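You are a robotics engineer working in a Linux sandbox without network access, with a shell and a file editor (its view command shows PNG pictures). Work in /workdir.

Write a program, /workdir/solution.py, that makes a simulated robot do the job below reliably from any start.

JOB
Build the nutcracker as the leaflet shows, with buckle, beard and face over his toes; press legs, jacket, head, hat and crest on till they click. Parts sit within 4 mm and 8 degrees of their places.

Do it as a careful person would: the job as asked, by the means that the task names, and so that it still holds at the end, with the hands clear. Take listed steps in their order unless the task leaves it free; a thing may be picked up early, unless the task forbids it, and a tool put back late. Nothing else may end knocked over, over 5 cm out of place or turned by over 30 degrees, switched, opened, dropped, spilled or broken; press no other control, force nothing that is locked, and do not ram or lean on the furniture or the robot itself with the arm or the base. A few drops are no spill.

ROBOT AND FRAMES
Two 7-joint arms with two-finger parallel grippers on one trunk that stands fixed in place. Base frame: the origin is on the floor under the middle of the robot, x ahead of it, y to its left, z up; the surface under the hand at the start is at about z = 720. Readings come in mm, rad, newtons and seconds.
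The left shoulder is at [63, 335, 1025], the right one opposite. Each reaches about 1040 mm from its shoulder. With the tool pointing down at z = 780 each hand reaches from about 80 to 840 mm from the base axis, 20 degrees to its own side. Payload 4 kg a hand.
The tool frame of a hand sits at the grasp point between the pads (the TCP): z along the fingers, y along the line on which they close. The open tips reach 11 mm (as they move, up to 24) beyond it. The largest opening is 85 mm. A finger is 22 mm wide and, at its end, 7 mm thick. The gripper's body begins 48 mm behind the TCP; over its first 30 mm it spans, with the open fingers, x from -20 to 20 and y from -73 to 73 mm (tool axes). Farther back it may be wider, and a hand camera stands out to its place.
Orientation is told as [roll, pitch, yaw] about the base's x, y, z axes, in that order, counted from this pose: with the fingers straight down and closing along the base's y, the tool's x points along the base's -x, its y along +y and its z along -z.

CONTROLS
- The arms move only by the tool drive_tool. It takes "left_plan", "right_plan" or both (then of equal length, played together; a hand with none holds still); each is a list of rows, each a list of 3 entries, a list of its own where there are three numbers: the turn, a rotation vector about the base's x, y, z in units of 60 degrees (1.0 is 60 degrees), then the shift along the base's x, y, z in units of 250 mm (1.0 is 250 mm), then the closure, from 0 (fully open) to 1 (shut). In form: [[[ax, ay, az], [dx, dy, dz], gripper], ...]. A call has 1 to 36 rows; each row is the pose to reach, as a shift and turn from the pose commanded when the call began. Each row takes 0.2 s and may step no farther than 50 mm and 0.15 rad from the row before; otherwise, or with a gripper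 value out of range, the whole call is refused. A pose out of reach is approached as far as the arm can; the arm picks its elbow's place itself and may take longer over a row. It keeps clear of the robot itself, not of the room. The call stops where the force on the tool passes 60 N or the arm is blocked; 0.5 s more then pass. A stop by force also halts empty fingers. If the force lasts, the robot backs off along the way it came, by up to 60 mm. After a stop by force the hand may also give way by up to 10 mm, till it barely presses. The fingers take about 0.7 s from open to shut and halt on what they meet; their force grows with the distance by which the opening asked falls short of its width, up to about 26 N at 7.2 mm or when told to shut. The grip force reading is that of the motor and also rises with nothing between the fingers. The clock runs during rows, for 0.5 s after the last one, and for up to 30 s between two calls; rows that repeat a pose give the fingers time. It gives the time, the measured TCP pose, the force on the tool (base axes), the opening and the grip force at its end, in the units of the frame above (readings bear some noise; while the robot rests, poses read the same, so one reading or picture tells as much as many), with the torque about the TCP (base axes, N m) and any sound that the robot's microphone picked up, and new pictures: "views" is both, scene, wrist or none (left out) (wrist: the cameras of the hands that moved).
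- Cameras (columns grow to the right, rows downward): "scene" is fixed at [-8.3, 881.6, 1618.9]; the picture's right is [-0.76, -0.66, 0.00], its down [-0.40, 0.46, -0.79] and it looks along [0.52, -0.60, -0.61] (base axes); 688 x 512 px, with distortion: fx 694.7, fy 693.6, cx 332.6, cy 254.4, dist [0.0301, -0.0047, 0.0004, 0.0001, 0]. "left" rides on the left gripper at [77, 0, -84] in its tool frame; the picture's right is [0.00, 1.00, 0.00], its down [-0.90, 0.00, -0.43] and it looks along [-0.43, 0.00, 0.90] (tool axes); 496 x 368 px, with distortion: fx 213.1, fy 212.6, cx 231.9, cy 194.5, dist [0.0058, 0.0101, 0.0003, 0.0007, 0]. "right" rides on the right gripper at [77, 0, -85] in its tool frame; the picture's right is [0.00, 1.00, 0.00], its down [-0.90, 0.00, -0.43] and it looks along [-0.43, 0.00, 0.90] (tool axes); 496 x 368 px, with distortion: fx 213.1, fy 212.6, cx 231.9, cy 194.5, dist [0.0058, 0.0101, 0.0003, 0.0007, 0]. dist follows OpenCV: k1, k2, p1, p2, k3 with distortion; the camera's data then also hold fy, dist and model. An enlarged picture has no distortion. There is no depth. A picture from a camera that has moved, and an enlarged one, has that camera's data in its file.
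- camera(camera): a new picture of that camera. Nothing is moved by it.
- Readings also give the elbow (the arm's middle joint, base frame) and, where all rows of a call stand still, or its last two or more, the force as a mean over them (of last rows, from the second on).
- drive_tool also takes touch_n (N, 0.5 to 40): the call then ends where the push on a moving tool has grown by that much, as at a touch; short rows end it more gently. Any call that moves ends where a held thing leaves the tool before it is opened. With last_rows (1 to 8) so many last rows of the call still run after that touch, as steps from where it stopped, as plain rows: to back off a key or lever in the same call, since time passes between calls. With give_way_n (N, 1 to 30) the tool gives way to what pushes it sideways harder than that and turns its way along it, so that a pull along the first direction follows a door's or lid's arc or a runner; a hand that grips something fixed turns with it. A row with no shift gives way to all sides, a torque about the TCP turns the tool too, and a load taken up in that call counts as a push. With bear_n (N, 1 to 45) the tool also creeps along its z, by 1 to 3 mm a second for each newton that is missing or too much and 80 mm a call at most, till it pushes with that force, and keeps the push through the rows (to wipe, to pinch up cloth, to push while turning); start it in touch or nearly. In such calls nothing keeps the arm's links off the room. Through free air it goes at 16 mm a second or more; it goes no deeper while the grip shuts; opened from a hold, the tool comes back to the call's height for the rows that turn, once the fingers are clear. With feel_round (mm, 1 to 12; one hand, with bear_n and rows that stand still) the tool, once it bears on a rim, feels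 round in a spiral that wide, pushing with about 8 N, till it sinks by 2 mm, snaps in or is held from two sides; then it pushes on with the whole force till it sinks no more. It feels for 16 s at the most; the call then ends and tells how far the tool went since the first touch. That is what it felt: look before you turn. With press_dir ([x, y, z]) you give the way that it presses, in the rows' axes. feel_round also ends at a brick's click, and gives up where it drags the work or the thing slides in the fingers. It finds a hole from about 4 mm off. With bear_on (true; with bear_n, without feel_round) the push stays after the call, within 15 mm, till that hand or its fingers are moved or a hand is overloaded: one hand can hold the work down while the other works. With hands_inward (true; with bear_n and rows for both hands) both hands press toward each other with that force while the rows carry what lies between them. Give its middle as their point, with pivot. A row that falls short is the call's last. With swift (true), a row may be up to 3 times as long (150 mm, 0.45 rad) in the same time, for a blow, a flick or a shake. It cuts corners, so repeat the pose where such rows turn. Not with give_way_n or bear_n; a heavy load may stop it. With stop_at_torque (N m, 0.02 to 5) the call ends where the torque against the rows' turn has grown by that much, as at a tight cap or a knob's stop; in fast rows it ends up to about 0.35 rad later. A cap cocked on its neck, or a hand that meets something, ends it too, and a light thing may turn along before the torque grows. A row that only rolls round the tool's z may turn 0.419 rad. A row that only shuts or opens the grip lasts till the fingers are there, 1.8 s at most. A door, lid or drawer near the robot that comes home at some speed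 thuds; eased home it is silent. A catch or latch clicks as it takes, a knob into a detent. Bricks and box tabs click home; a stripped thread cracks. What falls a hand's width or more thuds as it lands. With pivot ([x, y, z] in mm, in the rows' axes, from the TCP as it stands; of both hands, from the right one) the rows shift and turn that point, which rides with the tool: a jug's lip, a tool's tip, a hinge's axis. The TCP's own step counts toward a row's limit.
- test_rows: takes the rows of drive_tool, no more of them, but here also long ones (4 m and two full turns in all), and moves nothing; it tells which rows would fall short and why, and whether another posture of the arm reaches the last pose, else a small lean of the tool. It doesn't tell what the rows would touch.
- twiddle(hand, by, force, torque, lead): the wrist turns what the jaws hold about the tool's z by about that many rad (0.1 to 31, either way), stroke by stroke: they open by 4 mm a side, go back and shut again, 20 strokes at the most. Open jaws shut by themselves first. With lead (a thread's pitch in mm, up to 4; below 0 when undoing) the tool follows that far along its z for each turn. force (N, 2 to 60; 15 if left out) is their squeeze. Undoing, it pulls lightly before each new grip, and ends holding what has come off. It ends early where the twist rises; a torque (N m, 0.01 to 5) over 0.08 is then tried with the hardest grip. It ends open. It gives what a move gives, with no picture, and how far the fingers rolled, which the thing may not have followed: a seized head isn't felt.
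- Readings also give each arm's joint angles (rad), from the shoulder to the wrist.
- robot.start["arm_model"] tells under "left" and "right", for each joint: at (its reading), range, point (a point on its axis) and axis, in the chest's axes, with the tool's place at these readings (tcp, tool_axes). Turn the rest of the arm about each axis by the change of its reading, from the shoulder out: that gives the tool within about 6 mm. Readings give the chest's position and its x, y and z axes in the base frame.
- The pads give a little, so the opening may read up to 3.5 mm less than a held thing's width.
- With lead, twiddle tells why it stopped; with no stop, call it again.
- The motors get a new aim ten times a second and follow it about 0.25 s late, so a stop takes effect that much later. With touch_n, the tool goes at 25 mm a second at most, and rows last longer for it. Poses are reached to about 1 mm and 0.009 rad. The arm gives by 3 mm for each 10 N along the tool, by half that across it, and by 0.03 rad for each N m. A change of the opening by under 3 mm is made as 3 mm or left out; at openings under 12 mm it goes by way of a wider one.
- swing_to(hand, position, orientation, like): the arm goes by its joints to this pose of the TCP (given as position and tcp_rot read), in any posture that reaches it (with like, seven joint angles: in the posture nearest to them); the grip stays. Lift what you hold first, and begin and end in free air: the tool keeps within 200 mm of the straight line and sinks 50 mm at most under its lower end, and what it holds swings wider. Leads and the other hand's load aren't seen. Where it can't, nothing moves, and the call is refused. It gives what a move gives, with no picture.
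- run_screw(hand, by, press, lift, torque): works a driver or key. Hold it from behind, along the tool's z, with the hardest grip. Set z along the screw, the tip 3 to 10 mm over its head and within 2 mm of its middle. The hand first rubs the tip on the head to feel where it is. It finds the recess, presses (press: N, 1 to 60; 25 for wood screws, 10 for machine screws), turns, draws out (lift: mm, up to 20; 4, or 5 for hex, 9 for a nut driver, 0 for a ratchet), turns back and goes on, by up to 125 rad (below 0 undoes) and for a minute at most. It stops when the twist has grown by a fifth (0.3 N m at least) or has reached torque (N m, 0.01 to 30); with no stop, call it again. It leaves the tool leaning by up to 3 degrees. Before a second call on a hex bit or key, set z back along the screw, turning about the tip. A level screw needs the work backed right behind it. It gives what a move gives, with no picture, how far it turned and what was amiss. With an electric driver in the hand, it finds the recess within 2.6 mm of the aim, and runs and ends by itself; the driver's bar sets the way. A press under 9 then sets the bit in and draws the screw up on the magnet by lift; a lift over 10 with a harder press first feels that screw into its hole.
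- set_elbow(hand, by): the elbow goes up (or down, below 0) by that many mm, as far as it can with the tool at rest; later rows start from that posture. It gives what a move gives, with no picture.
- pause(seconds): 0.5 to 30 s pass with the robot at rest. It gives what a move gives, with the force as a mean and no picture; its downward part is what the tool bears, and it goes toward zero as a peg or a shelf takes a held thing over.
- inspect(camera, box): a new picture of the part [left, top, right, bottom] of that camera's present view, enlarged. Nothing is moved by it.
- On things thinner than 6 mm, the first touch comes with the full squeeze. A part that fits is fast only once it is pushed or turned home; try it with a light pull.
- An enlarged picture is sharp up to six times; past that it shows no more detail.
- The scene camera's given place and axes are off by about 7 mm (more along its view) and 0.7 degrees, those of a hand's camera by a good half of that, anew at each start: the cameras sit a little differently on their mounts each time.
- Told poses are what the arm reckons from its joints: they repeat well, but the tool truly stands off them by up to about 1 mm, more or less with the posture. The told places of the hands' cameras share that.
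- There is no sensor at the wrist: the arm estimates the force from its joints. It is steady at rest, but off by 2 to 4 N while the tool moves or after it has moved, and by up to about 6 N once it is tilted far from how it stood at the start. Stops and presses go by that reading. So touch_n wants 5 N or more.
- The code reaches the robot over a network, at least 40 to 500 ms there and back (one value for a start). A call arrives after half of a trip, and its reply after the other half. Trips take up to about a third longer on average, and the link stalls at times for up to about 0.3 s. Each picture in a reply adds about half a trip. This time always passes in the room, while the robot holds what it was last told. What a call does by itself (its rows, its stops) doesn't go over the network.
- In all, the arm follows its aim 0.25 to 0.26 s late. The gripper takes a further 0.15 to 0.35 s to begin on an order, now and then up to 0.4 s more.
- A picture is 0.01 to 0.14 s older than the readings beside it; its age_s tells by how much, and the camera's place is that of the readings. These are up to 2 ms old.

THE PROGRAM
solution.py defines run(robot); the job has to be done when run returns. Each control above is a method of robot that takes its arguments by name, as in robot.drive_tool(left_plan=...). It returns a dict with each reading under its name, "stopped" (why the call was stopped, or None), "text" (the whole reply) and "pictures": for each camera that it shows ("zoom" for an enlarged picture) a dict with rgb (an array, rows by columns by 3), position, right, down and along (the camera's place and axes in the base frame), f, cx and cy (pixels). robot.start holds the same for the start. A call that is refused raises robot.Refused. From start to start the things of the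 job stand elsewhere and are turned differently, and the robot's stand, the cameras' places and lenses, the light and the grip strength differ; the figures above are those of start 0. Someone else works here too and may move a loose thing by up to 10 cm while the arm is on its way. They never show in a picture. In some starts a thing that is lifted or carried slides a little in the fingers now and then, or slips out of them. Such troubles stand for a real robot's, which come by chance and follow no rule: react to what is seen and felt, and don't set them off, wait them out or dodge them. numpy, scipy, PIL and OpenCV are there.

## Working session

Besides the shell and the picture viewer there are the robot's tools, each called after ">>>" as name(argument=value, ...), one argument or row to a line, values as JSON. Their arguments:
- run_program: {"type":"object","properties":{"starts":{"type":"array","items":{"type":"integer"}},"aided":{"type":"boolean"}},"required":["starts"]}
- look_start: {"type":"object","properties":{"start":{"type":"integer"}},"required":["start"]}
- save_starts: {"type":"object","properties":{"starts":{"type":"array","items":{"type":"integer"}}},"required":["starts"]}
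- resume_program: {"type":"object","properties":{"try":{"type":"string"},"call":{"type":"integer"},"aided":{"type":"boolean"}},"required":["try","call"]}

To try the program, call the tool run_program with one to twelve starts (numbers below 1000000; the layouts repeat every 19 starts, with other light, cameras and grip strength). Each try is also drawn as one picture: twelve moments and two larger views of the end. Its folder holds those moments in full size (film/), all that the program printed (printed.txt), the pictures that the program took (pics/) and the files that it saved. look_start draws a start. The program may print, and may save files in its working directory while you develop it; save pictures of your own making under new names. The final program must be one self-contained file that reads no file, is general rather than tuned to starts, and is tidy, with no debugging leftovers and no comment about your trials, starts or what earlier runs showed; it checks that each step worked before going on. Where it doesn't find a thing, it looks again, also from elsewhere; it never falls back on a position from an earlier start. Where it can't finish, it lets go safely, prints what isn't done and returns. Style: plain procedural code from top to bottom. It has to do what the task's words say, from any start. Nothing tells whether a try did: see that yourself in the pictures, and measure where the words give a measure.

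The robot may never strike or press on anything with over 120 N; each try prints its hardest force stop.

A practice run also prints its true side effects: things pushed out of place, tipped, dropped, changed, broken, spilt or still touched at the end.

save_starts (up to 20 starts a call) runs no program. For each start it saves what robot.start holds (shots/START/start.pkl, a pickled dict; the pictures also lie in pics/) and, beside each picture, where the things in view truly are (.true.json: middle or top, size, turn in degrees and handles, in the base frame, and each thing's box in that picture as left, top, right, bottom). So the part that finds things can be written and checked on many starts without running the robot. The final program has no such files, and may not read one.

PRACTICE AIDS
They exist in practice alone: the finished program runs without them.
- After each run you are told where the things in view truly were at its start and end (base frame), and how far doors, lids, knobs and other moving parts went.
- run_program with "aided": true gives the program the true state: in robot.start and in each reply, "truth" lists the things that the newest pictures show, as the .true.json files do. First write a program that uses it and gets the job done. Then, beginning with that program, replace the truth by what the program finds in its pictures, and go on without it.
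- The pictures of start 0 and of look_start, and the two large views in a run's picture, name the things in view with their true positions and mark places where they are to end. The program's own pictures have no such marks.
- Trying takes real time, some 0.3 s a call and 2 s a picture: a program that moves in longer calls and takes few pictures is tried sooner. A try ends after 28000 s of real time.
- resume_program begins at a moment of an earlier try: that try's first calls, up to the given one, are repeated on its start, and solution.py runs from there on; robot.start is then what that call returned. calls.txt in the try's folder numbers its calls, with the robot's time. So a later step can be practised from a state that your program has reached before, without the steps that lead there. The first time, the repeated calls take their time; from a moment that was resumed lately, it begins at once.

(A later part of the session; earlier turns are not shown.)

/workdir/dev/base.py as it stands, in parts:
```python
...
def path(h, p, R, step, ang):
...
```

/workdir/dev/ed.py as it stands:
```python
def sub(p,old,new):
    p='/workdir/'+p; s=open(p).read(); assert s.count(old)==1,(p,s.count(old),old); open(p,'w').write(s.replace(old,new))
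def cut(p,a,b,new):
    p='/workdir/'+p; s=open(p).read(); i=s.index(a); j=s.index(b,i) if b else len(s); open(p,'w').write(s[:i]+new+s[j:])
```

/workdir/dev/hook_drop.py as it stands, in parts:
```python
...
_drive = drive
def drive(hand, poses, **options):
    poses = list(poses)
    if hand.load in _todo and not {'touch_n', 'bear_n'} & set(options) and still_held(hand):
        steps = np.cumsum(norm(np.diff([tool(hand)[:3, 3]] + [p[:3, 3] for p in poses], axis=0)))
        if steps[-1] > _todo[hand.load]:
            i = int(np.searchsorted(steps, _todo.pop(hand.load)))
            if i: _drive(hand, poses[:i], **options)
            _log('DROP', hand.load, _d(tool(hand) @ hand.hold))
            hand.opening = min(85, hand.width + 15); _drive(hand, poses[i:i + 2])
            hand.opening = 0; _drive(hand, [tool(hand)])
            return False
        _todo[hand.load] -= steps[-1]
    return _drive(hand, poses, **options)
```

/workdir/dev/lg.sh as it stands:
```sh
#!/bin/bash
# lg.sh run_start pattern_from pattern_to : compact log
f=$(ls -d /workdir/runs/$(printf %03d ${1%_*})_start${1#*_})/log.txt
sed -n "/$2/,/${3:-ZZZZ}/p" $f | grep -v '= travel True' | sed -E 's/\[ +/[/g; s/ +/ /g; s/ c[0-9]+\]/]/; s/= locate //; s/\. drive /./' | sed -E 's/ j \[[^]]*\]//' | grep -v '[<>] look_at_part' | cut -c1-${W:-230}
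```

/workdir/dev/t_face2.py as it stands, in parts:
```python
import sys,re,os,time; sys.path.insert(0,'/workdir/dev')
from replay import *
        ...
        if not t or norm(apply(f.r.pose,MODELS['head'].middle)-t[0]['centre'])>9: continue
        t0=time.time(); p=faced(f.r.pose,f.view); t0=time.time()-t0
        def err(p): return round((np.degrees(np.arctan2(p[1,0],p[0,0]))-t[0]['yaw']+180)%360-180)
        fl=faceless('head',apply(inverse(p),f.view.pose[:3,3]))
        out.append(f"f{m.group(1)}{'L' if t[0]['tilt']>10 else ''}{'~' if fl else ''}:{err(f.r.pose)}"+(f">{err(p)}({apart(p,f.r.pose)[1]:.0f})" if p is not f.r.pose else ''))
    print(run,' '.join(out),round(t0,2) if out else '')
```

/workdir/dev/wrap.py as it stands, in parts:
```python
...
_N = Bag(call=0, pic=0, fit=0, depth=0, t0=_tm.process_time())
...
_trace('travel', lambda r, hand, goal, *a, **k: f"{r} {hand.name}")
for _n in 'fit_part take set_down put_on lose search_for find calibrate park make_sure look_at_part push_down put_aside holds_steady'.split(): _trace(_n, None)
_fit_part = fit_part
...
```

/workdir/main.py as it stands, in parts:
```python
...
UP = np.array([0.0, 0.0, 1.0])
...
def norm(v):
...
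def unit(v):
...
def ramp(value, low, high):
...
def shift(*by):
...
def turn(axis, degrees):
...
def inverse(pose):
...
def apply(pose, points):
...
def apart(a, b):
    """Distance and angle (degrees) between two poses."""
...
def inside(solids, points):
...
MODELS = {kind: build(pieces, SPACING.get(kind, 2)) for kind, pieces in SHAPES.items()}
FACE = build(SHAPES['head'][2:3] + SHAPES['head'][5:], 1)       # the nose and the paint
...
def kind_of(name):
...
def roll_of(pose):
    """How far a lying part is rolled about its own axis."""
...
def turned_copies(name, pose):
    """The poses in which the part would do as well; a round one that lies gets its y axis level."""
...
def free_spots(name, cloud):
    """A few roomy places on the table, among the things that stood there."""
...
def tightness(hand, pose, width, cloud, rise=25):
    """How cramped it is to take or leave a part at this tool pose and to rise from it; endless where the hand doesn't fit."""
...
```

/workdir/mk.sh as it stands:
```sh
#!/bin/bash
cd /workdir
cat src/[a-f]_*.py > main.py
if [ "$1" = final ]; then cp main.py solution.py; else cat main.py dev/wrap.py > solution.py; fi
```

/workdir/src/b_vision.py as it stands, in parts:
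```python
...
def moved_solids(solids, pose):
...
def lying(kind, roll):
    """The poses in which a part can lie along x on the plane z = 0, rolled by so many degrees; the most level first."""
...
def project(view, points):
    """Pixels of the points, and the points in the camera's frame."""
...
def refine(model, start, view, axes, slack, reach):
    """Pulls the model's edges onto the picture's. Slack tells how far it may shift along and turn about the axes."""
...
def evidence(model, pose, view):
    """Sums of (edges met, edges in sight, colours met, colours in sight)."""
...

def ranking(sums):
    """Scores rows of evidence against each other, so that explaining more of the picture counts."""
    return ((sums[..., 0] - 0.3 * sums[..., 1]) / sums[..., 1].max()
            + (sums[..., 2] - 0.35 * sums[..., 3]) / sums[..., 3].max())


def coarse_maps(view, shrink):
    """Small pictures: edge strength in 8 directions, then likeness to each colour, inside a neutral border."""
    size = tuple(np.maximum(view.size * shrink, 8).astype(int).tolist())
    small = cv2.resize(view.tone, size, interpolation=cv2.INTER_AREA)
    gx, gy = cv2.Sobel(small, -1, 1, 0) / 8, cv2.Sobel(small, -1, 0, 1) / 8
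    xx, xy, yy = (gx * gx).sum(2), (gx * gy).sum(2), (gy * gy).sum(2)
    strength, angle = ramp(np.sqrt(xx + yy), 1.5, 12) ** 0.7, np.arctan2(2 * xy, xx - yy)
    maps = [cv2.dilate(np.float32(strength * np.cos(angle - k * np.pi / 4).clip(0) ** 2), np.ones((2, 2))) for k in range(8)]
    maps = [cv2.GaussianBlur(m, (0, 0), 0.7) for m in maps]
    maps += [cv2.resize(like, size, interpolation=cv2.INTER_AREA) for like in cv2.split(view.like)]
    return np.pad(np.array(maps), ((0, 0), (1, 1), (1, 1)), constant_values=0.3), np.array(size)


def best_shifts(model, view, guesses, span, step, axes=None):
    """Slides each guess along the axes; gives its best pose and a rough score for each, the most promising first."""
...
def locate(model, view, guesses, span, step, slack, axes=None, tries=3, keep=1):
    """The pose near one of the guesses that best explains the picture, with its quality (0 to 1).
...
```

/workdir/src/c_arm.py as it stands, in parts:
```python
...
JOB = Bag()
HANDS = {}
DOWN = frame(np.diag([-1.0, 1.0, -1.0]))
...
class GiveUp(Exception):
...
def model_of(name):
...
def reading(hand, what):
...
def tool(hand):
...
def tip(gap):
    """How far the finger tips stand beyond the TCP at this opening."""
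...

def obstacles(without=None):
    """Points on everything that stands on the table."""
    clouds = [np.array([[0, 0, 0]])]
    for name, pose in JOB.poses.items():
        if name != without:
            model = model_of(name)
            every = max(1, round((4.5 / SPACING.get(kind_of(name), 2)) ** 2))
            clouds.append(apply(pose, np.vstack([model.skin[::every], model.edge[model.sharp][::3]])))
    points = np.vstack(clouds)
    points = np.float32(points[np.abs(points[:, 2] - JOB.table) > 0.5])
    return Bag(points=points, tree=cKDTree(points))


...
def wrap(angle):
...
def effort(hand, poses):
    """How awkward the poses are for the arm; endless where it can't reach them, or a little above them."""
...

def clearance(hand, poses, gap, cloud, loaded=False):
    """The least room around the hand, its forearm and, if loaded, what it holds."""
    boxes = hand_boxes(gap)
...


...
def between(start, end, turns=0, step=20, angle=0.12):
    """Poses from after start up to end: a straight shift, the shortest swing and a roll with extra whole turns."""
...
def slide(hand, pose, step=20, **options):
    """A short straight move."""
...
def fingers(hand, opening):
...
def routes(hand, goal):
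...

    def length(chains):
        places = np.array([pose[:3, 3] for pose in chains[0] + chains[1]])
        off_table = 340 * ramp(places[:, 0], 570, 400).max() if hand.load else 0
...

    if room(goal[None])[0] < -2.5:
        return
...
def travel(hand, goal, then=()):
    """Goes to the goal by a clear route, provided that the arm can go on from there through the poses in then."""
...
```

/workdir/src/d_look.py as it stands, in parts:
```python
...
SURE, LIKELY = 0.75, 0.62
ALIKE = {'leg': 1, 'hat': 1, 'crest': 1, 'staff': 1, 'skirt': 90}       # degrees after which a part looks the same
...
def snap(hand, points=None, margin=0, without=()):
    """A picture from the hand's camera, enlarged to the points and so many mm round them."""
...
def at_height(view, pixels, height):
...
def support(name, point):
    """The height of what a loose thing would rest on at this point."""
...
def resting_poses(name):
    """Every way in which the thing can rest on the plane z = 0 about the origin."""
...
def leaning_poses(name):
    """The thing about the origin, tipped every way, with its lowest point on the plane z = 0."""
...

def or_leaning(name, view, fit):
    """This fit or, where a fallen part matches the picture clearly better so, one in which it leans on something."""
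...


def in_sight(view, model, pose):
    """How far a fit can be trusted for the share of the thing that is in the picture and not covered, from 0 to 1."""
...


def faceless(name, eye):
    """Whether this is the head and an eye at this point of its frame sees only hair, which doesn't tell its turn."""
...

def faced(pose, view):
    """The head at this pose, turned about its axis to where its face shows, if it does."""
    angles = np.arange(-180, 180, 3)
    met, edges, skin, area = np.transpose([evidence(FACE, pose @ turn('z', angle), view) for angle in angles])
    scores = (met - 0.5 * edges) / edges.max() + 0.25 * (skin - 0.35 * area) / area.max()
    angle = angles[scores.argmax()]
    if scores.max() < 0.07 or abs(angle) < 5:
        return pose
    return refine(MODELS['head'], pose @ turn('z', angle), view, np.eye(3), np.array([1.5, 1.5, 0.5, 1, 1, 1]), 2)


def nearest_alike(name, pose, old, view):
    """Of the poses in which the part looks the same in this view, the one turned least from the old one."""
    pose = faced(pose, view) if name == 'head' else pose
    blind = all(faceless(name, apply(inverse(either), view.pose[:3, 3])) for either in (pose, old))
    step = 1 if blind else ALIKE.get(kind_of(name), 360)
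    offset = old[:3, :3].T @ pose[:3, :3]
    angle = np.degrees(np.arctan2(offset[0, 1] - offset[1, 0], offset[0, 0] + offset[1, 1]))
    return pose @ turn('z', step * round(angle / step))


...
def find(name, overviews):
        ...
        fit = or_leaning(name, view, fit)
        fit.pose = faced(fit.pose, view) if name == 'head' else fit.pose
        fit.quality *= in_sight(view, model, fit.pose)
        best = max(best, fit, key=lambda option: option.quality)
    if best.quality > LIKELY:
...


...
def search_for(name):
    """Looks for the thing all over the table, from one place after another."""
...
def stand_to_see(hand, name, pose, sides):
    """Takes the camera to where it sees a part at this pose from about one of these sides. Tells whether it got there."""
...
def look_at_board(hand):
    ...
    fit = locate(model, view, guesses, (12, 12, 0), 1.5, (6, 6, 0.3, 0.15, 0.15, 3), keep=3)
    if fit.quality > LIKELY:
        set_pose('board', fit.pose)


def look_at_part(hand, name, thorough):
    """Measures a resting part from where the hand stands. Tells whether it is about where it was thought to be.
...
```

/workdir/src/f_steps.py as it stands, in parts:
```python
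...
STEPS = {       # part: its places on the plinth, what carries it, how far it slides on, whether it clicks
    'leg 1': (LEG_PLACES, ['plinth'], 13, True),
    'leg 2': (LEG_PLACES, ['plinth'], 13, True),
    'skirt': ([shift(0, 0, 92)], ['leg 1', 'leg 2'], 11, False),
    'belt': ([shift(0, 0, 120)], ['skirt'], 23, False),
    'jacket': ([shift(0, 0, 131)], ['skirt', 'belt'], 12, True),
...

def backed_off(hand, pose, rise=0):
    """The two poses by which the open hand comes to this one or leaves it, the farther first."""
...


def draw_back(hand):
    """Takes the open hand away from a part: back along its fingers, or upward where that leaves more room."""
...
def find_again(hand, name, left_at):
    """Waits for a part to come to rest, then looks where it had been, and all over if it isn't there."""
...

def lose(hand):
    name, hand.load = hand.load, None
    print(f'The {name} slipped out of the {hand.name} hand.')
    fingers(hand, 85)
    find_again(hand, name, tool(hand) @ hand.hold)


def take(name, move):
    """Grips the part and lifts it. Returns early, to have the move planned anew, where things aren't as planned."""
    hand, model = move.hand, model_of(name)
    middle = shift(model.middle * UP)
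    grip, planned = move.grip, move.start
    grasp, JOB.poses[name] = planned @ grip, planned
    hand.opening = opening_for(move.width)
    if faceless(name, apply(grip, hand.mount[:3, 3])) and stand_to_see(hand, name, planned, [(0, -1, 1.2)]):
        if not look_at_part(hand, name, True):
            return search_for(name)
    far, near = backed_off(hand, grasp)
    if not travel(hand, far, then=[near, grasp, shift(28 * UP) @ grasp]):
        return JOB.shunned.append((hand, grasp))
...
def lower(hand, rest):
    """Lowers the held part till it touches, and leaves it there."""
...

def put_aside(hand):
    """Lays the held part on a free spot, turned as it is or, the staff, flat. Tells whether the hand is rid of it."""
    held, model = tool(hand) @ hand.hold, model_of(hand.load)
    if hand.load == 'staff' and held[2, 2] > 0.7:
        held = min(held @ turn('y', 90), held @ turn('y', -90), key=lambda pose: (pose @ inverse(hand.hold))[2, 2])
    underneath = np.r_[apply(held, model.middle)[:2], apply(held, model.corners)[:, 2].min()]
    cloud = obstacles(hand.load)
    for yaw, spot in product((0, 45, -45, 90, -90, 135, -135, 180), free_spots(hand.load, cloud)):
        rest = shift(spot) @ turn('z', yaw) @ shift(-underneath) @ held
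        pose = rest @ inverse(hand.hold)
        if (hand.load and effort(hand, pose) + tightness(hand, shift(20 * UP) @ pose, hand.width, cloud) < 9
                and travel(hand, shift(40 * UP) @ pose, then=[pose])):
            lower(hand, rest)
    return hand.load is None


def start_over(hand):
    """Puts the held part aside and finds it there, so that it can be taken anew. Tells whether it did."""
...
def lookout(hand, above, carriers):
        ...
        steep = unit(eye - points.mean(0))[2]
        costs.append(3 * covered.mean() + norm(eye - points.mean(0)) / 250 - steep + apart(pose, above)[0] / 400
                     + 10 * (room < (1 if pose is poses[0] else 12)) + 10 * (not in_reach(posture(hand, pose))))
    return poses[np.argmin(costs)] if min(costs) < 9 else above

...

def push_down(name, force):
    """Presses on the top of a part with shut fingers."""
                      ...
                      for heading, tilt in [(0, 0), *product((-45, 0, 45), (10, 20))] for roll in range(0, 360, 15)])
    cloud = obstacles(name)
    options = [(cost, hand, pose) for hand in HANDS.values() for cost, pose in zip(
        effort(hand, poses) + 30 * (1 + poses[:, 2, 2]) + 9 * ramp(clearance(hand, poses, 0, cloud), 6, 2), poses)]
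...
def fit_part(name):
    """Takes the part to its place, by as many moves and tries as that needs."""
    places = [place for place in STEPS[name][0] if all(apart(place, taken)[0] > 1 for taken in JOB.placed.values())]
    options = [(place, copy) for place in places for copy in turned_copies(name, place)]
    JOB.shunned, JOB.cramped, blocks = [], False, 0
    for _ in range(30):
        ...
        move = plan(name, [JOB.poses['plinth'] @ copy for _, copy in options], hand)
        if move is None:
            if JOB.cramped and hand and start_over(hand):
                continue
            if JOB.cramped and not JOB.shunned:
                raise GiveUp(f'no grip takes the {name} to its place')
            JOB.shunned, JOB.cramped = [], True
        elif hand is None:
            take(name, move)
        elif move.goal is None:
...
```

```bash
cd /workdir && cat > /tmp/e1.py <<'E'
import sys; sys.path.insert(0,'/workdir/dev')
from ed import *
cut('src/d_look.py','def faced','    offset = old[:3',
'''def faced(pose, view):
    """The head at about this pose, turned about its axis as its face or the lack of it tells; and whether the face shows."""
    angles = np.arange(0, 360, 3)
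    face, whole = [np.array([evidence(model, pose @ turn('z', angle), view) for angle in angles]) for model in (FACE, MODELS['head'])]
    scores = ranking(face, 0.5, 0.25)
    best = (scores + 0.4 * ranking(whole)).argmax()
    shows = scores[best] > 0.07
    if 5 < angles[best] < 355 and (shows or scores[0] < -0.05):
        pose = refine(MODELS['head'], pose @ turn('z', angles[best]), view, np.eye(3), np.array([1.5, 1.5, 0.5, 1, 1, 1]), 2)
    return pose, shows


def nearest_alike(name, pose, old, view):
    """Of the poses in which the part looks the same in this view, the one turned least from the old one."""
    pose, shows = faced(pose, view) if name == 'head' else (pose, False)
    blind = not shows and faceless(name, apply(inverse(old), view.pose[:3, 3]))
    step = 1 if blind else ALIKE.get(kind_of(name), 360)
''')
sub('src/d_look.py',"fit.pose = faced(fit.pose, view) if","fit.pose = faced(fit.pose, view)[0] if")
cut('src/b_vision.py','def ranking','def coarse_maps','''def ranking(sums, chance=0.3, colours=1):
    """Scores rows of evidence against each other, so that explaining more of the picture than by chance counts."""
    return ((sums[:, 0] - chance * sums[:, 1]) / sums[:, 1].max()
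            + colours * (sums[:, 2] - 0.35 * sums[:, 3]) / sums[:, 3].max())


''')
sub('dev/t_face2.py',"p=faced(f.r.pose,f.view);","p,shows=faced(f.r.pose,f.view);")
sub('dev/t_face2.py',"{'~' if fl else ''}","{'' if shows else '~'}")
E
python3 /tmp/e1.py && ./mk.sh && (python3 dev/t_face2.py '036_start20[048]' '038_start305' | cut -c1-900 & python3 dev/t_face2.py  '034_start11[578]' '034_start132' '031_start1[467]' | cut -c1-900; wait)
```

```text
034_115 f30:13>0(12) f117:0 f118:-168>0(168) f119:-173>0(174) f120:0 f121:0 f122:-158>1(159) f123:-158>0(159) f124:0 f125:0 f126:-170>0(171) f127:-172>1(173) f128:21>0(21) f129:14>0(14) f130:-150>0(150) f131:-154>0(154) f132:0 f133:0 f134:-161>1(161) f135:-164>0(165) f136:0 f137:0 f138:0 f139:0 f140:0 f141:0 f143:0 f144:0 f145:0 2.01
034_117 f22:-1 f101:2 f102:2 f103:2 f104:2 f105:2 f106:4 f107:3 f108:3 f109:-4>2(6) f111:3 f112:3 f113:4 f114:3 2.34
034_118 f18:0 f104:0 f105:-146>0(146) f106~:-144>-3(142) f107~:-1 f109:-151>-1(150) f110:-1 f111:0 f112:0 f113:-1 f114:0 f115:0 f117:0 f118:0 1.95
034_132 f18:0 f88:-1 f89:-1 f90~:-9 f91~:-9 f92~:-13 f93~:-1 f94~:-1 f95~:7 f96~:0 f97~:-1 f98~:9 f100~:-1 f101~:-1 f102~:9 f103~:-3 2.51
031_14 f19~:-11 f87:-11>-1(10) f88:-11>-1(10) f89:-1 f90:-1 f91:-1 f92:-2 f93:-1 f94:-1 f95:6>-1(6) f97:-1 f98:-1 f99:-1 f100:0 f101:0 2.46
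031_16 f19~:-24 f20:0 f87:-18>1(19) f88:1 f89:0 f90:0 f91:0 f92:0 f93:0 f95:-1 f96:0 2.36
031_17 f18~:-41 f82:-40>0(41) f83:-9>0(9) f84:-5 f85:-5 f86:-2 f87:-2 f88:-3 f89:-3 f90:-3 f91:-3 f92:-2 f94:-3 f95:-2 f96:-1 f97:-1 2.47
036_200 f25:0 f99:-1 f101:0 f102:166>1(166) f103:165>0(165) f104:-40>-1(39) f105:-41>-1(40) f106:0 f107:0 f108:176>0(177) f109:175>0(175) f110:0 f111:0 f112:-173>1(173) f113:-173>0(173) f114:0 f115:0 f116:156>0(156) f117:157>0(157) f118:-30>0(30) f119:-31>1(32) f120:0 f121:0 f122:-174>0(174) f123:-174>0(174) f124:-63>0(63) f125~:-62>-2(61) f126~:0 f127~:-62>-2(61) f128~:-70>-2(67) f129~:-70>-3(67) f130~:-66>-2(64) f131~:-70>0(70) f132~:-70>-2(67) f133~:-54>1(55) f134~:-54>0(54) f135~:-54>0(55) f136~:-39>3(41) f137~:-39 f138~:-39 f139~:-20 f141~:-38 f142~:-38 f143~:-20 f144~:-39 f145~:-39 1.33
036_204 f24~:-9 f95:-1 f96:-1 f97:-1 f98:-1 f99:-1 f100:-1 f105L:179>0(82) f106L:179>1(81) f107L:1 f108L:0 f109L:0 f110L:0 f111L:0 f112:1 f113:1 f114:-4>1(6) f116:1 f117:1 f118:0 f119:2 f120:2 2.63
036_208 f18:0 f92:-1 f93:-1 f94~:-7 f95~:-8 f96~:-10 f97~:0 f98~:0 f99~:10 f100~:-1 f102~:-1 f103~:-2 f104~:-7 2.5
038_305 f22:0 f208:0 f209:0 f210:-1 f211:-1 f212:-1 f213:-3 f214L:-1 f215L:180>-1(99) f216L:0 f217L:-179>1(62) f218L:177>2(71) f219L:-1 f220L:-1 f221L:-2 f222L:-1 f223L:-1 f224L:-178>-1(84) f225L:-1 f226L:-1>-1(5) f227L:-1>-1(6) f228L:2 f229L:-1>-1(6) f230L:-4 f231L:-1 f232L:0>1(10) f233L:0>0(12) f234L:-178>0(78) f235L:0>0(11) f236L:0>0(14) f237L:0>0(14) f238L:0 f239:-11>-2(9) f240:-11>0(12) f241:2 f243:-11>-4(7) f244:-11>-2(9) f245:-14>0(14) f246:-11>-2(9) f247:-11>-2(9) f248:-2 f250:-11>-2(9) f251:-11>0(11) f252:-5>0(6) f253:-10>-2(9) f254:-10>1(11) 1.87
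```

```bash
cd /workdir && cat > dev/slips.py <<'E'
import glob,re,sys,numpy as np
for log in sorted(glob.glob('/workdir/runs/*/log.txt')):
    run=log.split('/')[-2]
    if run[:3] in ('037','038') or run[:3]<sys.argv[1]: continue
    L=open(log).read().split('\n')
    if any('DROP' in l for l in L): continue
    for i,l in enumerate(L):
        m=re.search(r'The (.*) slipped out',l)
        if not m: continue
        j=max(k for k in range(i) if '> take' in L[k])
        dr=[re.search(r't(\d+) c\d+\]\s+\. drive \w+ (\d+) (\{.*\})? ?\[(.*?)\] F .* gap (\S+)',x) for x in L[j:i]]
        dr=[(int(d.group(1)),np.array(d.group(4).split(),float),float(d.group(5))) for d in dr if d]
        k=next(n for n in range(1,len(dr)) if dr[n][2]<dr[n-1][2]-5 and np.linalg.norm(dr[n][1]-dr[n-1][1])<5)
        P=np.array([d[1] for d in dr[k:]])
        ctx=[x.split('> ')[1].split()[0] for x in L[j:i] if re.search(r'> (put_on|set_down|holds_steady)',x)]
        print(run,m.group(1),'dt',dr[-1][0]-dr[k][0],'path',round(np.linalg.norm(np.diff(P,axis=0),axis=1).sum()),'rise',round(P[-1][2]-P[0][2]),'at',P[-1].round(),ctx)
E
python3 dev/slips.py 020; ls runs | wc -l; ls runs | sed 's/_.*//' | uniq -c | tr '\n' ' '
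```

```text
020_start10 arm 2 dt 3 path 326 rise 178 at [ 622.  267. 1028.] ['put_on']
030_start8 skirt dt 3 path 120 rise 47 at [ 811. -233.  828.] ['put_on']
030_start8 arm 2 dt 3 path 132 rise 120 at [687. 467. 970.] ['put_on']
031_start12 jacket dt 13 path 2467 rise 193 at [669.   7. 944.] ['put_on', 'put_on', 'holds_steady']
031_start14 crest dt 3 path 213 rise 180 at [ 698. -159.  929.] ['put_on']
034_start114 head dt 9 path 415 rise 25 at [596.  -2. 781.] ['set_down', 'set_down', 'holds_steady']
034_start115 jacket dt 12 path 2142 rise 24 at [706. -89. 803.] ['set_down', 'set_down', 'holds_steady']
034_start115 staff dt 65 path 514 rise 80 at [692.  79. 828.] ['put_on', 'holds_steady', 'holds_steady', 'put_on', 'holds_steady', 'holds_steady']
034_start116 hat dt 4 path 331 rise 193 at [ 700. -187.  948.] ['put_on']
034_start118 jacket dt 4 path 82 rise 76 at [601. -98. 837.] ['put_on']
034_start118 jacket dt 11 path 424 rise 168 at [711. 131. 940.] ['put_on', 'put_on', 'holds_steady']
035_start115 arm 1 dt 3 path 208 rise 105 at [665. 263. 951.] ['put_on']
035_start115 arm 1 dt 3 path 69 rise 69 at [ 649. -170.  826.] ['set_down']
036_start204 head dt 11 path 2246 rise 233 at [678.  24. 988.] ['put_on', 'put_on', 'holds_steady']
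036_start205 leg 2 dt 3 path 249 rise 41 at [652.  70. 848.] ['put_on']
036_start208 crest dt 3 path 252 rise 199 at [645.   2. 948.] ['put_on']
036_start209 crest dt 1 path 28 rise 28 at [ 586. -216.  778.] []
93
      1 002       1 003       1 004       1 005       1 006       1 007       1 008       1 009       1 010       1 011       4 012       1 013       1 014       1 015       1 016       2 017       3 018       3 019       4 020       1 021       1 022       1 023       1 024       1 025       1 026       1 027       1 028       1 029       4 030       6 031       1 032       1 033      12 034       2 035      12 036       8 037       8 038 
```

```bash
cd /workdir && cat > /tmp/e1.py <<'E'
import sys; sys.path.insert(0,'/workdir/dev')
from ed import *
# keep loads over the table
cut('src/c_arm.py',"        places = np.array([pose[:3, 3] for pose in chains[0] + chains[1]])","    if room(goal[None])",
'''        poses = np.array(chains[0] + chains[1])
        return norm(np.diff(poses[:, :3, 3], axis=0)).sum() + 300 * near_edge(hand, poses).max()

''')
sub('src/c_arm.py','''def clearance(hand, poses''','''def near_edge(hand, poses):
    """How near the table's front edge the hand has its load at these poses, where it could fall to the floor."""
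    return 2 * ramp((poses @ hand.hold)[..., 0, 3], 650, 450) if hand.load else np.zeros(1)


def clearance(hand, poses''')
sub('src/c_arm.py','''def obstacles(without=None):''','''def solids_besides(name):
    return [solid for other, pose in JOB.poses.items() if other != name for solid in moved_solids(model_of(other).solids, pose)]


def obstacles(without=None):''')
sub('src/f_steps.py',"apart(pose, above)[0] / 400\n","apart(pose, above)[0] / 400\n                     + 1.5 * near_edge(hand, pose)\n")
# plausible fits
cut('src/d_look.py','def or_leaning','def in_sight','''def or_leaning(name, view, fit, floor=None):
    """This fit or, where a fallen part matches the picture clearly better so, one in which it leans on something."""
    model = model_of(name)
    if name in JOB.fallen and 0.4 < fit.quality < 0.85:
        pixel = project(view, apply(fit.pose, model.middle * UP))[0]
        floor = floor or min(support(name, corner) for corner in apply(fit.pose, model.corners[::7]))
        hubs = [(pose, apply(pose, model.middle * UP)) for pose in leaning_poses(name)]
        guesses = [shift(at_height(view, pixel, floor + hub[2]) - hub) @ pose for pose, hub in hubs]
        guesses = [pose for pose, _ in best_shifts(model, view, guesses, (12, 12, 0), 2)[:100]]
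        other = locate(model, view, guesses, (0, 0, 0), 2, (8, 8, 5, 8, 8, 8), np.eye(3), tries=7, keep=10)
        fit = other if other.quality > fit.quality + 0.08 else fit
    return fit


def mistaken(name, pose):
    """Whether a part at this pose would be inside another thing, which must have been taken for it."""
    model = model_of(name)
    return name in JOB.fallen and inside(solids_besides(name), apply(pose, model.skin[::5] - 2 * model.normal[::5])).mean() > 0.4


''')
sub('src/d_look.py',"        fit.quality *= in_sight(view, model, fit.pose)\n","        fit.quality *= in_sight(view, model, fit.pose) * (not mistaken(name, fit.pose))\n")
sub('src/d_look.py','''    if fit.quality > LIKELY:
        JOB.poses[name] = nearest_alike(name, JOB.poses[name] if socketed and fit.pose[2, 2] > 0.7 else fit.pose, old, view)
    return fit.quality > LIKELY
''','''    if fit.quality < LIKELY or mistaken(name, fit.pose):
        return False
    JOB.poses[name] = nearest_alike(name, JOB.poses[name] if socketed and fit.pose[2, 2] > 0.7 else fit.pose, old, view)
    return True


def look_on_figure(hand, name, place):
    """Tells whether a part that fell over this place has stayed there, in it or on top of what carries it."""
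    model, depth = model_of(name), STEPS[name][2]
    JOB.poses[name] = shift(depth * UP) @ place
    stand_to_see(hand, name, place, [(0.7, -1, 1.5), (-0.7, -1, 1.5)])
    view = snap(hand, apply(place, model.corners), 30, without=[name])
    halfway = shift(depth / 2 * UP) @ place
    guesses = [halfway] + [shift(halfway[:3, 3]) @ pose for pose in resting_poses(name)]
    fit = locate(model, view, guesses, (18, 18, depth / 2 + 2), 2.5, (5, 5, 3, 5, 5, 8), np.eye(3), tries=6)
    fit = or_leaning(name, view, fit, place[2, 3])
    JOB.poses[name] = nearest_alike(name, fit.pose, place, view)
    return fit.quality * in_sight(view, model, fit.pose) > LIKELY + 0.05 and not mistaken(name, fit.pose)
''')
cut('src/f_steps.py','def lose','def take','''def lose(hand):
    """Finds a part that has slipped out: on the figure if it fell over its place, or else on the table."""
    name, hand.load = hand.load, None
    print(f'The {name} slipped out of the {hand.name} hand.')
    JOB.fallen.add(name)
    picked_up, left_at = JOB.poses[name], tool(hand) @ hand.hold
    draw_back(hand)
    for place in free_places(name):
        place = JOB.poses['plinth'] @ place
        if norm((left_at - place)[:2, 3]) < 45 and look_on_figure(hand, name, place):
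            return
    JOB.poses[name] = picked_up
    fingers(hand, 85)
    find_again(hand, name, left_at)


''')
sub('src/f_steps.py','''def backed_off(''','''def free_places(name):
    return [place for place in STEPS[name][0] if all(apart(place, taken)[0] > 1 for taken in JOB.placed.values())]


def backed_off(''')
sub('src/f_steps.py','''    places = [place for place in STEPS[name][0] if all(apart(place, taken)[0] > 1 for taken in JOB.placed.values())]
    options = [(place, copy) for place in places for copy in turned_copies(name, place)]
    JOB.shunned, JOB.cramped, blocks = [], False, 0''','''    options = [(place, copy) for place in free_places(name) for copy in turned_copies(name, place)]
    JOB.shunned, JOB.cramped, blocks, pushes = [], False, 0, 0''')
sub('src/f_steps.py','''        if move is None:
            if JOB.cramped and hand and start_over(hand):
                continue
            if JOB.cramped and not JOB.shunned:
                raise GiveUp(f'no grip takes the {name} to its place')
            JOB.shunned, JOB.cramped = [], True
''','''        if move is None:
            if JOB.cramped and (start_over(hand) if hand else pushes < 5 and push_clear(name)):
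                JOB.cramped, pushes = False, pushes + 1
            elif JOB.cramped and not JOB.shunned:
                raise GiveUp(f'no grip takes the {name} to its place')
            else:
                JOB.shunned, JOB.cramped = [], True
''')
sub('src/f_steps.py','''    if not look_at_part(hand, name, True):
        return search_for(name)
    moved''','''    if not look_at_part(hand, name, True):
        JOB.fallen.add(name)
        return search_for(name)
    moved''')
cut('src/f_steps.py','def put_aside','def start_over','''def put_aside(hand):
    """Lays the held part on a free spot, turned as it is or else on its side. Tells whether the hand is rid of it."""
    name, held = hand.load, tool(hand) @ hand.hold
    model, cloud = model_of(name), obstacles(name)
    rests = [shift(-np.r_[apply(held, model.middle)[:2], apply(held, model.corners)[:, 2].min()]) @ held][name == 'staff':]
    rests += lying(kind_of(name), roll_of(DOWN @ hand.hold))[:1]
    for rest, yaw, spot in product(rests, (0, 45, -45, 90, -90, 135, -135, 180), free_spots(name, cloud)):
        rest = shift(spot) @ turn('z', yaw) @ rest
        pose = rest @ inverse(hand.hold)
        if (hand.load and effort(hand, pose) + tightness(hand, shift(3 * UP) @ pose, hand.width, cloud) < 9
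                and travel(hand, shift(40 * UP) @ pose, then=[pose])):
            lower(hand, rest)
    return hand.load is None


''')
cut('src/f_steps.py','def push_down','    cloud = obstacles(name)\n    options','''def finger_poses(spot, tilts):
    """Tool poses that have the shut finger tips at this spot, upright and leaning by these angles."""
    return np.array([shift(spot) @ turn('z', heading) @ turn('y', -tilt) @ turn('z', roll) @ DOWN @ shift(0, 0, -tip(0))
                     for heading, tilt in [(0, 0), *product((-45, 0, 45), tilts)] for roll in range(0, 360, 15)])


def pushes_of(name):
    """Ways to push a lying part toward the open, the best first: the hand, its first pose and the stroke."""
    points = apply(JOB.poses[name], model_of(name).skin[::5])
    centre, others, solids, options = points.mean(0), obstacles(name), solids_besides(name), []
    for heading, rise in product(range(0, 360, 20), (-2, 5)):
        way, side = turn('z', heading)[:3, :2].T
        end = centre + 60 * way
        rear = np.min((points - centre) @ way, where=np.abs((points - centre) @ side) < 11, initial=0)
        poses = finger_poses(centre + (rear - 17) * way + rise * UP, (20, 40))
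        room = others.tree.query(end + np.outer((15, 80, 150), UP))[0].min()
        cost = 6 * ramp(room, 100, 0) + 8 * ramp(end[0], 620, 560) + 3 * ramp(end[0], 700, 850) + rise / 10
        if all(inside(solids, points + far * way + 2 * UP).mean() < 0.05 for far in range(10, 61, 10)):
            options += [(cost + awkward, hand, pose, 70 * way) for hand in HANDS.values()
                        for awkward, pose in zip(effort(hand, poses), poses) if cost + awkward < 10]
    return [option[1:] for option in sorted(options, key=lambda option: option[0])]


def push_clear(name):
    """Pushes a part that no grip reaches out of its corner, with shut fingers, and finds it again. Tells whether it did."""
    cloud, others, tries = obstacles(), obstacles(name), 0
    for hand, pose, stroke in pushes_of(name):
        end = shift(stroke) @ pose
        if (tries < 8 and clearance(hand, np.array([pose, shift(20 * UP) @ pose]), 0, cloud).min() > 2
                and clearance(hand, between(pose, end, step=14), 0, others).min() > 2):
            tries += 1
            fingers(hand, 0)
            if travel(hand, shift(20 * UP) @ pose, then=[pose, end]):
                if slide(hand, pose, step=4, touch_n=8):
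                    slide(hand, end, step=4, touch_n=8)
                left_at = shift(tool(hand)[:3, 3] - pose[:3, 3]) @ JOB.poses[name]
                slide(hand, shift(20 * UP - 8 * unit(stroke)) @ tool(hand), step=8)
                JOB.poses[name] = left_at
                draw_back(hand)
                find_again(hand, name, left_at)
                return True
    return False


def push_down(name, force):
    """Presses on the top of a part with shut fingers."""
    spot = apply(JOB.poses[name], np.array([-8 * (kind_of(name) == 'arm'), 0, model_of(name).corners[:, 2].max()]))
    poses = finger_poses(spot, (10, 20))
''')
sub('dev/wrap.py',"put_aside holds_steady'","put_aside holds_steady push_clear look_on_figure'")
sub('dev/hook_drop.py','''            hand.opening = 0; _drive(hand, [tool(hand)])
''','''            _drive(hand, [tool(hand)] * 2)
            hand.opening = 0; _N.fake = hand
''')
E
python3 /tmp/e1.py && cat >> dev/hook_drop.py <<'E'
_N.fake = None
_still_held = still_held
def still_held(hand):
    return _still_held(hand) and _N.fake is not hand
_lose = lose
def lose(hand):
    _N.fake = None; hand.opening = float(reading(hand, 'finger_gap'))
    return _lose(hand)
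E
./mk.sh && cat dev/hk.sh dev/resume_hook.py dev/t_state.py && sed -n 90,120p dev/wrap.py
```

```text
#!/bin/sh
# usage: dev/hk.sh 020_start15 staff [extra.py]
cd /workdir
(echo "STATE='/workdir/runs/$1/state_$2.pkl'"; cat dev/resume_hook.py; [ -n "$3" ] && cat $3) > dev/hook.py
python3 -c "import pickle,sys;sys.path.insert(0,'.');import main;print('call',pickle.load(open('runs/$1/state_$2.pkl','rb'))[0])"
def _run(robot):
    call, job, hands = _pk.load(open(STATE,'rb'))
    _N.call = call; JOB.reply = {}
    r = robot.pause(seconds=0.5)
    r = dict(r, pictures={n: robot.r.camera(camera=n)['pictures'][n] for n in ('left','right')})
    robot.start = r
    _begin = globals()['begin']
    def begin(robot):
        _begin(robot); vars(JOB).update(job)
        for h in hands: vars(HANDS[h]).update(hands[h])
    globals()['begin'] = begin
    globals()['get_bearings'] = lambda: None
    _main(robot)
import sys,pickle,time,warnings; warnings.simplefilter('ignore'); sys.path.insert(0,'/workdir'); sys.path.insert(0,'/workdir/dev')
import main as M
from main import *
SPARE=14
np.set_printoptions(precision=1,suppress=True,linewidth=200)
def load_state(run,part):
    r,s=run.split('_'); begin(Bag(start=pickle.load(open(f'/workdir/shots/{int(s)%19}/start.pkl','rb'))))
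    call,job,hands=pickle.load(open(f'/workdir/runs/{int(r):03d}_start{s}/state_{part}.pkl','rb'))
    vars(JOB).update(job)
    for h in hands: vars(HANDS[h]).update(hands[h])
def takes(name,top=6):
    g=grips_of(kind_of(name)); cloud=obstacles(name); rows=[]
    for hand in HANDS.values():
        for st in turned_copies(name,JOB.poses[name]):
            P=st@g.pose; e=effort(hand,P)
            for i in np.flatnonzero(np.isfinite(e)):
                if above_table(P[i],hand_boxes(g.width[i]))<1.3: continue
                room=min(clearance(hand,np.array([P[i],shift(25*UP)@P[i]]),g.width[i],cloud).min(),clearance(hand,np.array([P[i]@shift(0,0,-f) for f in (0,30,60)]),min(85,g.width[i]+SPARE),cloud).min())
                rb=min(box_distance(np.array([P[i]@shift(0,0,-f) for f in (0,30,60)]+[shift(25*UP)@P[i]]),hand_boxes(min(85,g.width[i]+SPARE)),cloud.points))
                rows.append((rb,room,hand.name,g.width[i],g.dislike[i],g.lean[i],e[i],posture(hand,P[i]).stretch,P[i][:3,2],P[i][:3,1]))
    rows.sort(key=lambda r:-r[0]); print(name,len(g.pose),'grips',len(rows),'reachable',sum(r[1]>1 for r in rows),'free')
    for r in rows[:top]: print('  box %.1f room %.1f %s w%.0f dis%.1f lean%d eff%.1f str%.0f'%r[:8],(r[8]*100).round(),(r[9]*100).round())
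def why(name,pose,gap):
    out=[]
    for other in JOB.poses:
        if other==name: continue
        pts=np.float32(apply(JOB.poses[other],model_of(other).skin))
        for k,b in enumerate(hand_boxes(gap)):
            d=box_distance(pose[None],b[None],pts)[0]
            if d<9: out.append(f'{other}/b{k}:{d:.1f}')
    return out
    _sys.stdout = open('log.txt', 'w')
    try:
        if _os.path.exists('/workdir/dev/hook.py'):
            exec(open('/workdir/dev/hook.py').read(), globals())
        _run(_Rec(robot))
    finally:
        _sys.stdout.close(); _sys.stdout = _stdout
        print(''.join(l for l in open('log.txt') if not l.startswith('['))[-600:])
```

```bash
cd /workdir && sed -i 's/pushes, 0, 0/XX/; s/JOB.shunned, JOB.cramped, blocks, pushes = /JOB.shunned, JOB.cramped, blocks, restarts = /; s/else pushes < 5 and/else restarts < 5 and/; s/JOB.cramped, pushes = False, pushes + 1/JOB.cramped, restarts = False, restarts + 1/' src/f_steps.py && ./mk.sh && for s in 302 303 304 306 307; do echo == $s; grep -E 'DROP|Stopped|fit_part' runs/038_start$s/log.txt | tail -3 | cut -c1-150; tail -1 runs/038_start$s/calls.txt | cut -c1-100; done; ls runs/038_start304 | grep -v -E '^[pft][0-9]'
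```

```text
== 302
[103 t150 c32] > fit_part leg 2
[119 t173 c36]    DROP leg 2 [580.8 102.  804.1][  -0.2    0.3 -111. ]
Stopped: the plinth is nowhere to be seen. Not done: leg 2, skirt, belt, jacket, arm 1, arm 2, head, hat, crest, staff.
201 304.3 s drive_tool
== 303
[158 t207 c44] > fit_part skirt
[168 t228 c51]    DROP skirt [603.1  35.4 836.2][ 0.4 -0.4 59.5]
Stopped: no grip takes the skirt to its place. Not done: skirt, belt, jacket, arm 1, arm 2, head, hat, crest, staff.
218 308.4 s drive_tool
== 304
[227 t434 c92] > fit_part arm 1
[239 t461 c99]    DROP arm 1 [676.7 280.  907.1][  -2.     2.6 -127. ]
Stopped: no grip takes the arm 1 to its place. Not done: arm 1, arm 2, head, hat, crest, staff.
252 489.3 s drive_tool
== 306
[149 t228 c44] > fit_part skirt
[164 t259 c51]    DROP skirt [624.7 -96.8 845.8][ -0.2  -0.4 -11.4]
Stopped: the skirt is nowhere to be seen. Not done: skirt, belt, jacket, arm 1, arm 2, head, hat, crest, staff.
251 394.9 s drive_tool
== 307
[100 t136 c36] > fit_part leg 2
[110 t149 c38]    DROP leg 2 [674.9 134.  778. ][ 0.  -0.2 63. ]
Stopped: no grip takes the leg 2 to its place. Not done: leg 2, skirt, belt, jacket, arm 1, arm 2, head, hat, crest, staff.
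122 167.5 s drive_tool
calls.txt
film
film.png
log.txt
pics
printed.txt
solution.py
state_arm1.pkl
state_belt.pkl
state_jacket.pkl
state_leg1.pkl
state_leg2.pkl
state_skirt.pkl
```

```bash
cd /workdir && cat > /tmp/one.py <<'E'
_fp = fit_part
def fit_part(name):
    if name in JOB.placed: return
    JOB.fallen.add(name)
    _fp(name)
    raise GiveUp('one part only')
E
dev/hk.sh 038_start304 arm1 /tmp/one.py
```

```text
call 227
```

>>> resume_program(
  try="038_start304",
  call=252,
  aided=true,
)

```text
start 304: the program ran to its end; ended at 579 s after 24 calls; force stops 0; side effects: none; picture: runs/039_start304/film.png
truly, at the start (base frame, mm): nutcracker plinth middle [642.0, 133.0, 738.0], turned 151.0 degrees; coat skirt middle [625.0, -17.0, 746.0], turned 1.0 degrees; buckled belt middle [693.0, 403.0, 746.0], turned -97.0 degrees; sleeved arm middle [754.0, 318.0, 795.0], turned -97.0 degrees; sleeved arm middle [762.0, 381.0, 795.0], turned 83.0 degrees; parade staff middle [634.0, 405.0, 810.0], turned -97.0 degrees; booted leg middle [592.0, 309.0, 780.0], turned -97.0 degrees; booted leg middle [652.0, 302.0, 780.0], turned -97.0 degrees; braided jacket middle [641.0, -351.0, 747.0], turned 136.0 degrees; painted head middle [761.0, -334.0, 746.0], turned -55.0 degrees; tall hat middle [676.0, -111.0, 744.0], turned 117.0 degrees; hat crest middle [584.0, -220.0, 729.0], turned -123.0 degrees; nutcracker leaflet middle [860.0, -41.0, 853.0], turned -91.0 degrees; nutcracker parts board middle [684.0, 359.0, 775.0], turned -97.0 degrees
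truly, at the end (base frame, mm): nutcracker plinth middle [642.0, 133.0, 738.0], turned 151.0 degrees; coat skirt middle [642.0, 133.0, 838.0], turned 151.0 degrees; buckled belt middle [642.0, 134.0, 846.0], turned 151.0 degrees; sleeved arm middle [698.0, 174.0, 730.0], turned 69.0 degrees; sleeved arm middle [762.0, 381.0, 795.0], turned 83.0 degrees; parade staff middle [634.0, 405.0, 810.0], turned -97.0 degrees; booted leg middle [629.0, 140.0, 784.0], turned 165.0 degrees; booted leg middle [655.0, 126.0, 784.0], turned -30.0 degrees; braided jacket middle [639.0, 129.0, 890.0], turned 150.0 degrees; painted head middle [761.0, -334.0, 746.0], turned -55.0 degrees; tall hat middle [676.0, -111.0, 744.0], turned 117.0 degrees; hat crest middle [584.0, -220.0, 729.0], turned -123.0 degrees; nutcracker parts board middle [684.0, 359.0, 775.0], turned -97.0 degrees
Stopped: no grip takes the arm 1 to its place. Not done: arm 1, arm 2, head, hat, crest, staff.
```

```bash
cd /workdir && W=170 dev/lg.sh 39_304 'fit_part' | tail -32; python3 dev/pk.py /tmp/a.png 39_304 2 1 $(ls runs/039_start304/f*.jpg | tail -2 | sed 's/.*\/f0*/f/; s/.jpg//')
```

```text
[231 t503] f3 p1 arm q0.31 e0.16 c0.85 n100 [728. 355.1 759.1]zyz[155.5 124.2 -128.4] ERR [-7.7 -37.8 -16.3] yaw 7 tilt 124/3
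[231 t503] > search_for arm 1
[233 t503] .l 8 [575.2 299.6 1024.7] F [-0.4 -1.4 1.1] gap 85.2 
[234 t511] > find board
[235 t511] f4 p3 board+ q0.63 e0.69 c0.54 n1 [684. 358.1 719.5][0.1 0.2 -97.1] ERR [-0.1 -1.1 -0.7] yaw -0 tilt 0/0
[236 t511] f5 p4 board+ q0.30 e0.35 c0.25 n1 [742.9 56.1 717.4][0. -0.1 111.8] ERR [59. -303. -2.9] yaw -151 tilt 0/0
[237 t511] f6 p5 board+ q0.27 e0.25 c0.31 n1 [802.1 299.8 720.3][-0.2 -0.5 84.4] ERR [117.9 -59.7 0. ] yaw -179 tilt 1/0
[238 t511] f7 p6 board+ q0.15 e0.14 c0.18 n1 [679.1 496.1 720.2][-0.2 -0.2 174.2] ERR [-4.6 136.9 -0. ] yaw -89 tilt 0/0
[238 t511] < find True
[238 t511] > find arm 1
[239 t511] f8 p7 arm 1+ q0.47 e0.47 c0.48 n193 [731.2 325.9 758. ]zyz[-175.2 91.4 0.2] 
[239 t511] f9 p7 arm q0.54 e0.50 c0.60 n100 [744. 328.1 797.2][-0.8 14.9 175.3] ERR [-9. -53.2 -31.5] yaw 92 tilt 15/3
[240 t511] f10 p8 arm 1+ q0.64 e0.54 c0.84 n193 [730.4 159.3 728.8]zyz[-26.8 91.5 79.8] 
[240 t511] f11 p8 arm q0.77 e0.73 c0.82 n100 [728. 163.9 740.1]zyz[-20.8 84.7 90.7] ERR [-2.5 2.2 6.9] yaw 0 tilt 85/89
[240 t511] < find True
[240 t511] = plan None
[240 t511] = plan arm 1 left w19.0 lean0 tilt 30 at [697.5 195.1 755.7] goal 0 end [613.9 147.9 909.9][0. 0. 150.4]
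[240 t511] > take arm 1
[242 t511] .l 8 [635.4 249. 941.7] F [0.1 0. 1.9] gap 28.1 
[243 t536] .l 9 [704. 227.5 812.5] F [0.6 -1. 0.8] gap 28.1 
[244 t540] f12 p9 arm q0.70 e0.68 c0.72 n3 [725.9 167.2 738.2]zyz[-20.8 86.8 91. ] ERR [-4.7 5.6 6.3] yaw 0 tilt 87/89
[244 t540] f13 p9 arm q0.70 e0.62 c0.82 n195 [731.6 160.6 729.7]zyz[-18.3 90.8 92.4] ERR [0.4 -2.4 0.2] yaw 3 tilt 91/89
[244 t540] f14 p9 arm q0.59 e0.47 c0.85 n100 [733.9 159.4 727.6]zyz[-17.1 90.1 87.5] ERR [2.6 -4.4 -2.4] yaw 4 tilt 90/89
[244 t540] = plan None
[244 t540] > push_clear arm 1
[244 t540] < push_clear False
Stopped: no grip takes the arm 1 to its place. Not done: arm 1, arm 2, head, hat, crest, staff.
[244 t540] > park left
[246 t540] .l 14 [442.8 561.2 989.7] F [-0.5 -0.4 0.2] gap 28.1 
[247 t574] .l 5 [429.9 599.6 999.7] F [-1.2 -0.7 1.8] gap 28.1 
[247 t576] > park right
[249 t576] .r 3 [429.9 -600.3 999.4] F [1.1 0. -0.9] gap 80.9 
```

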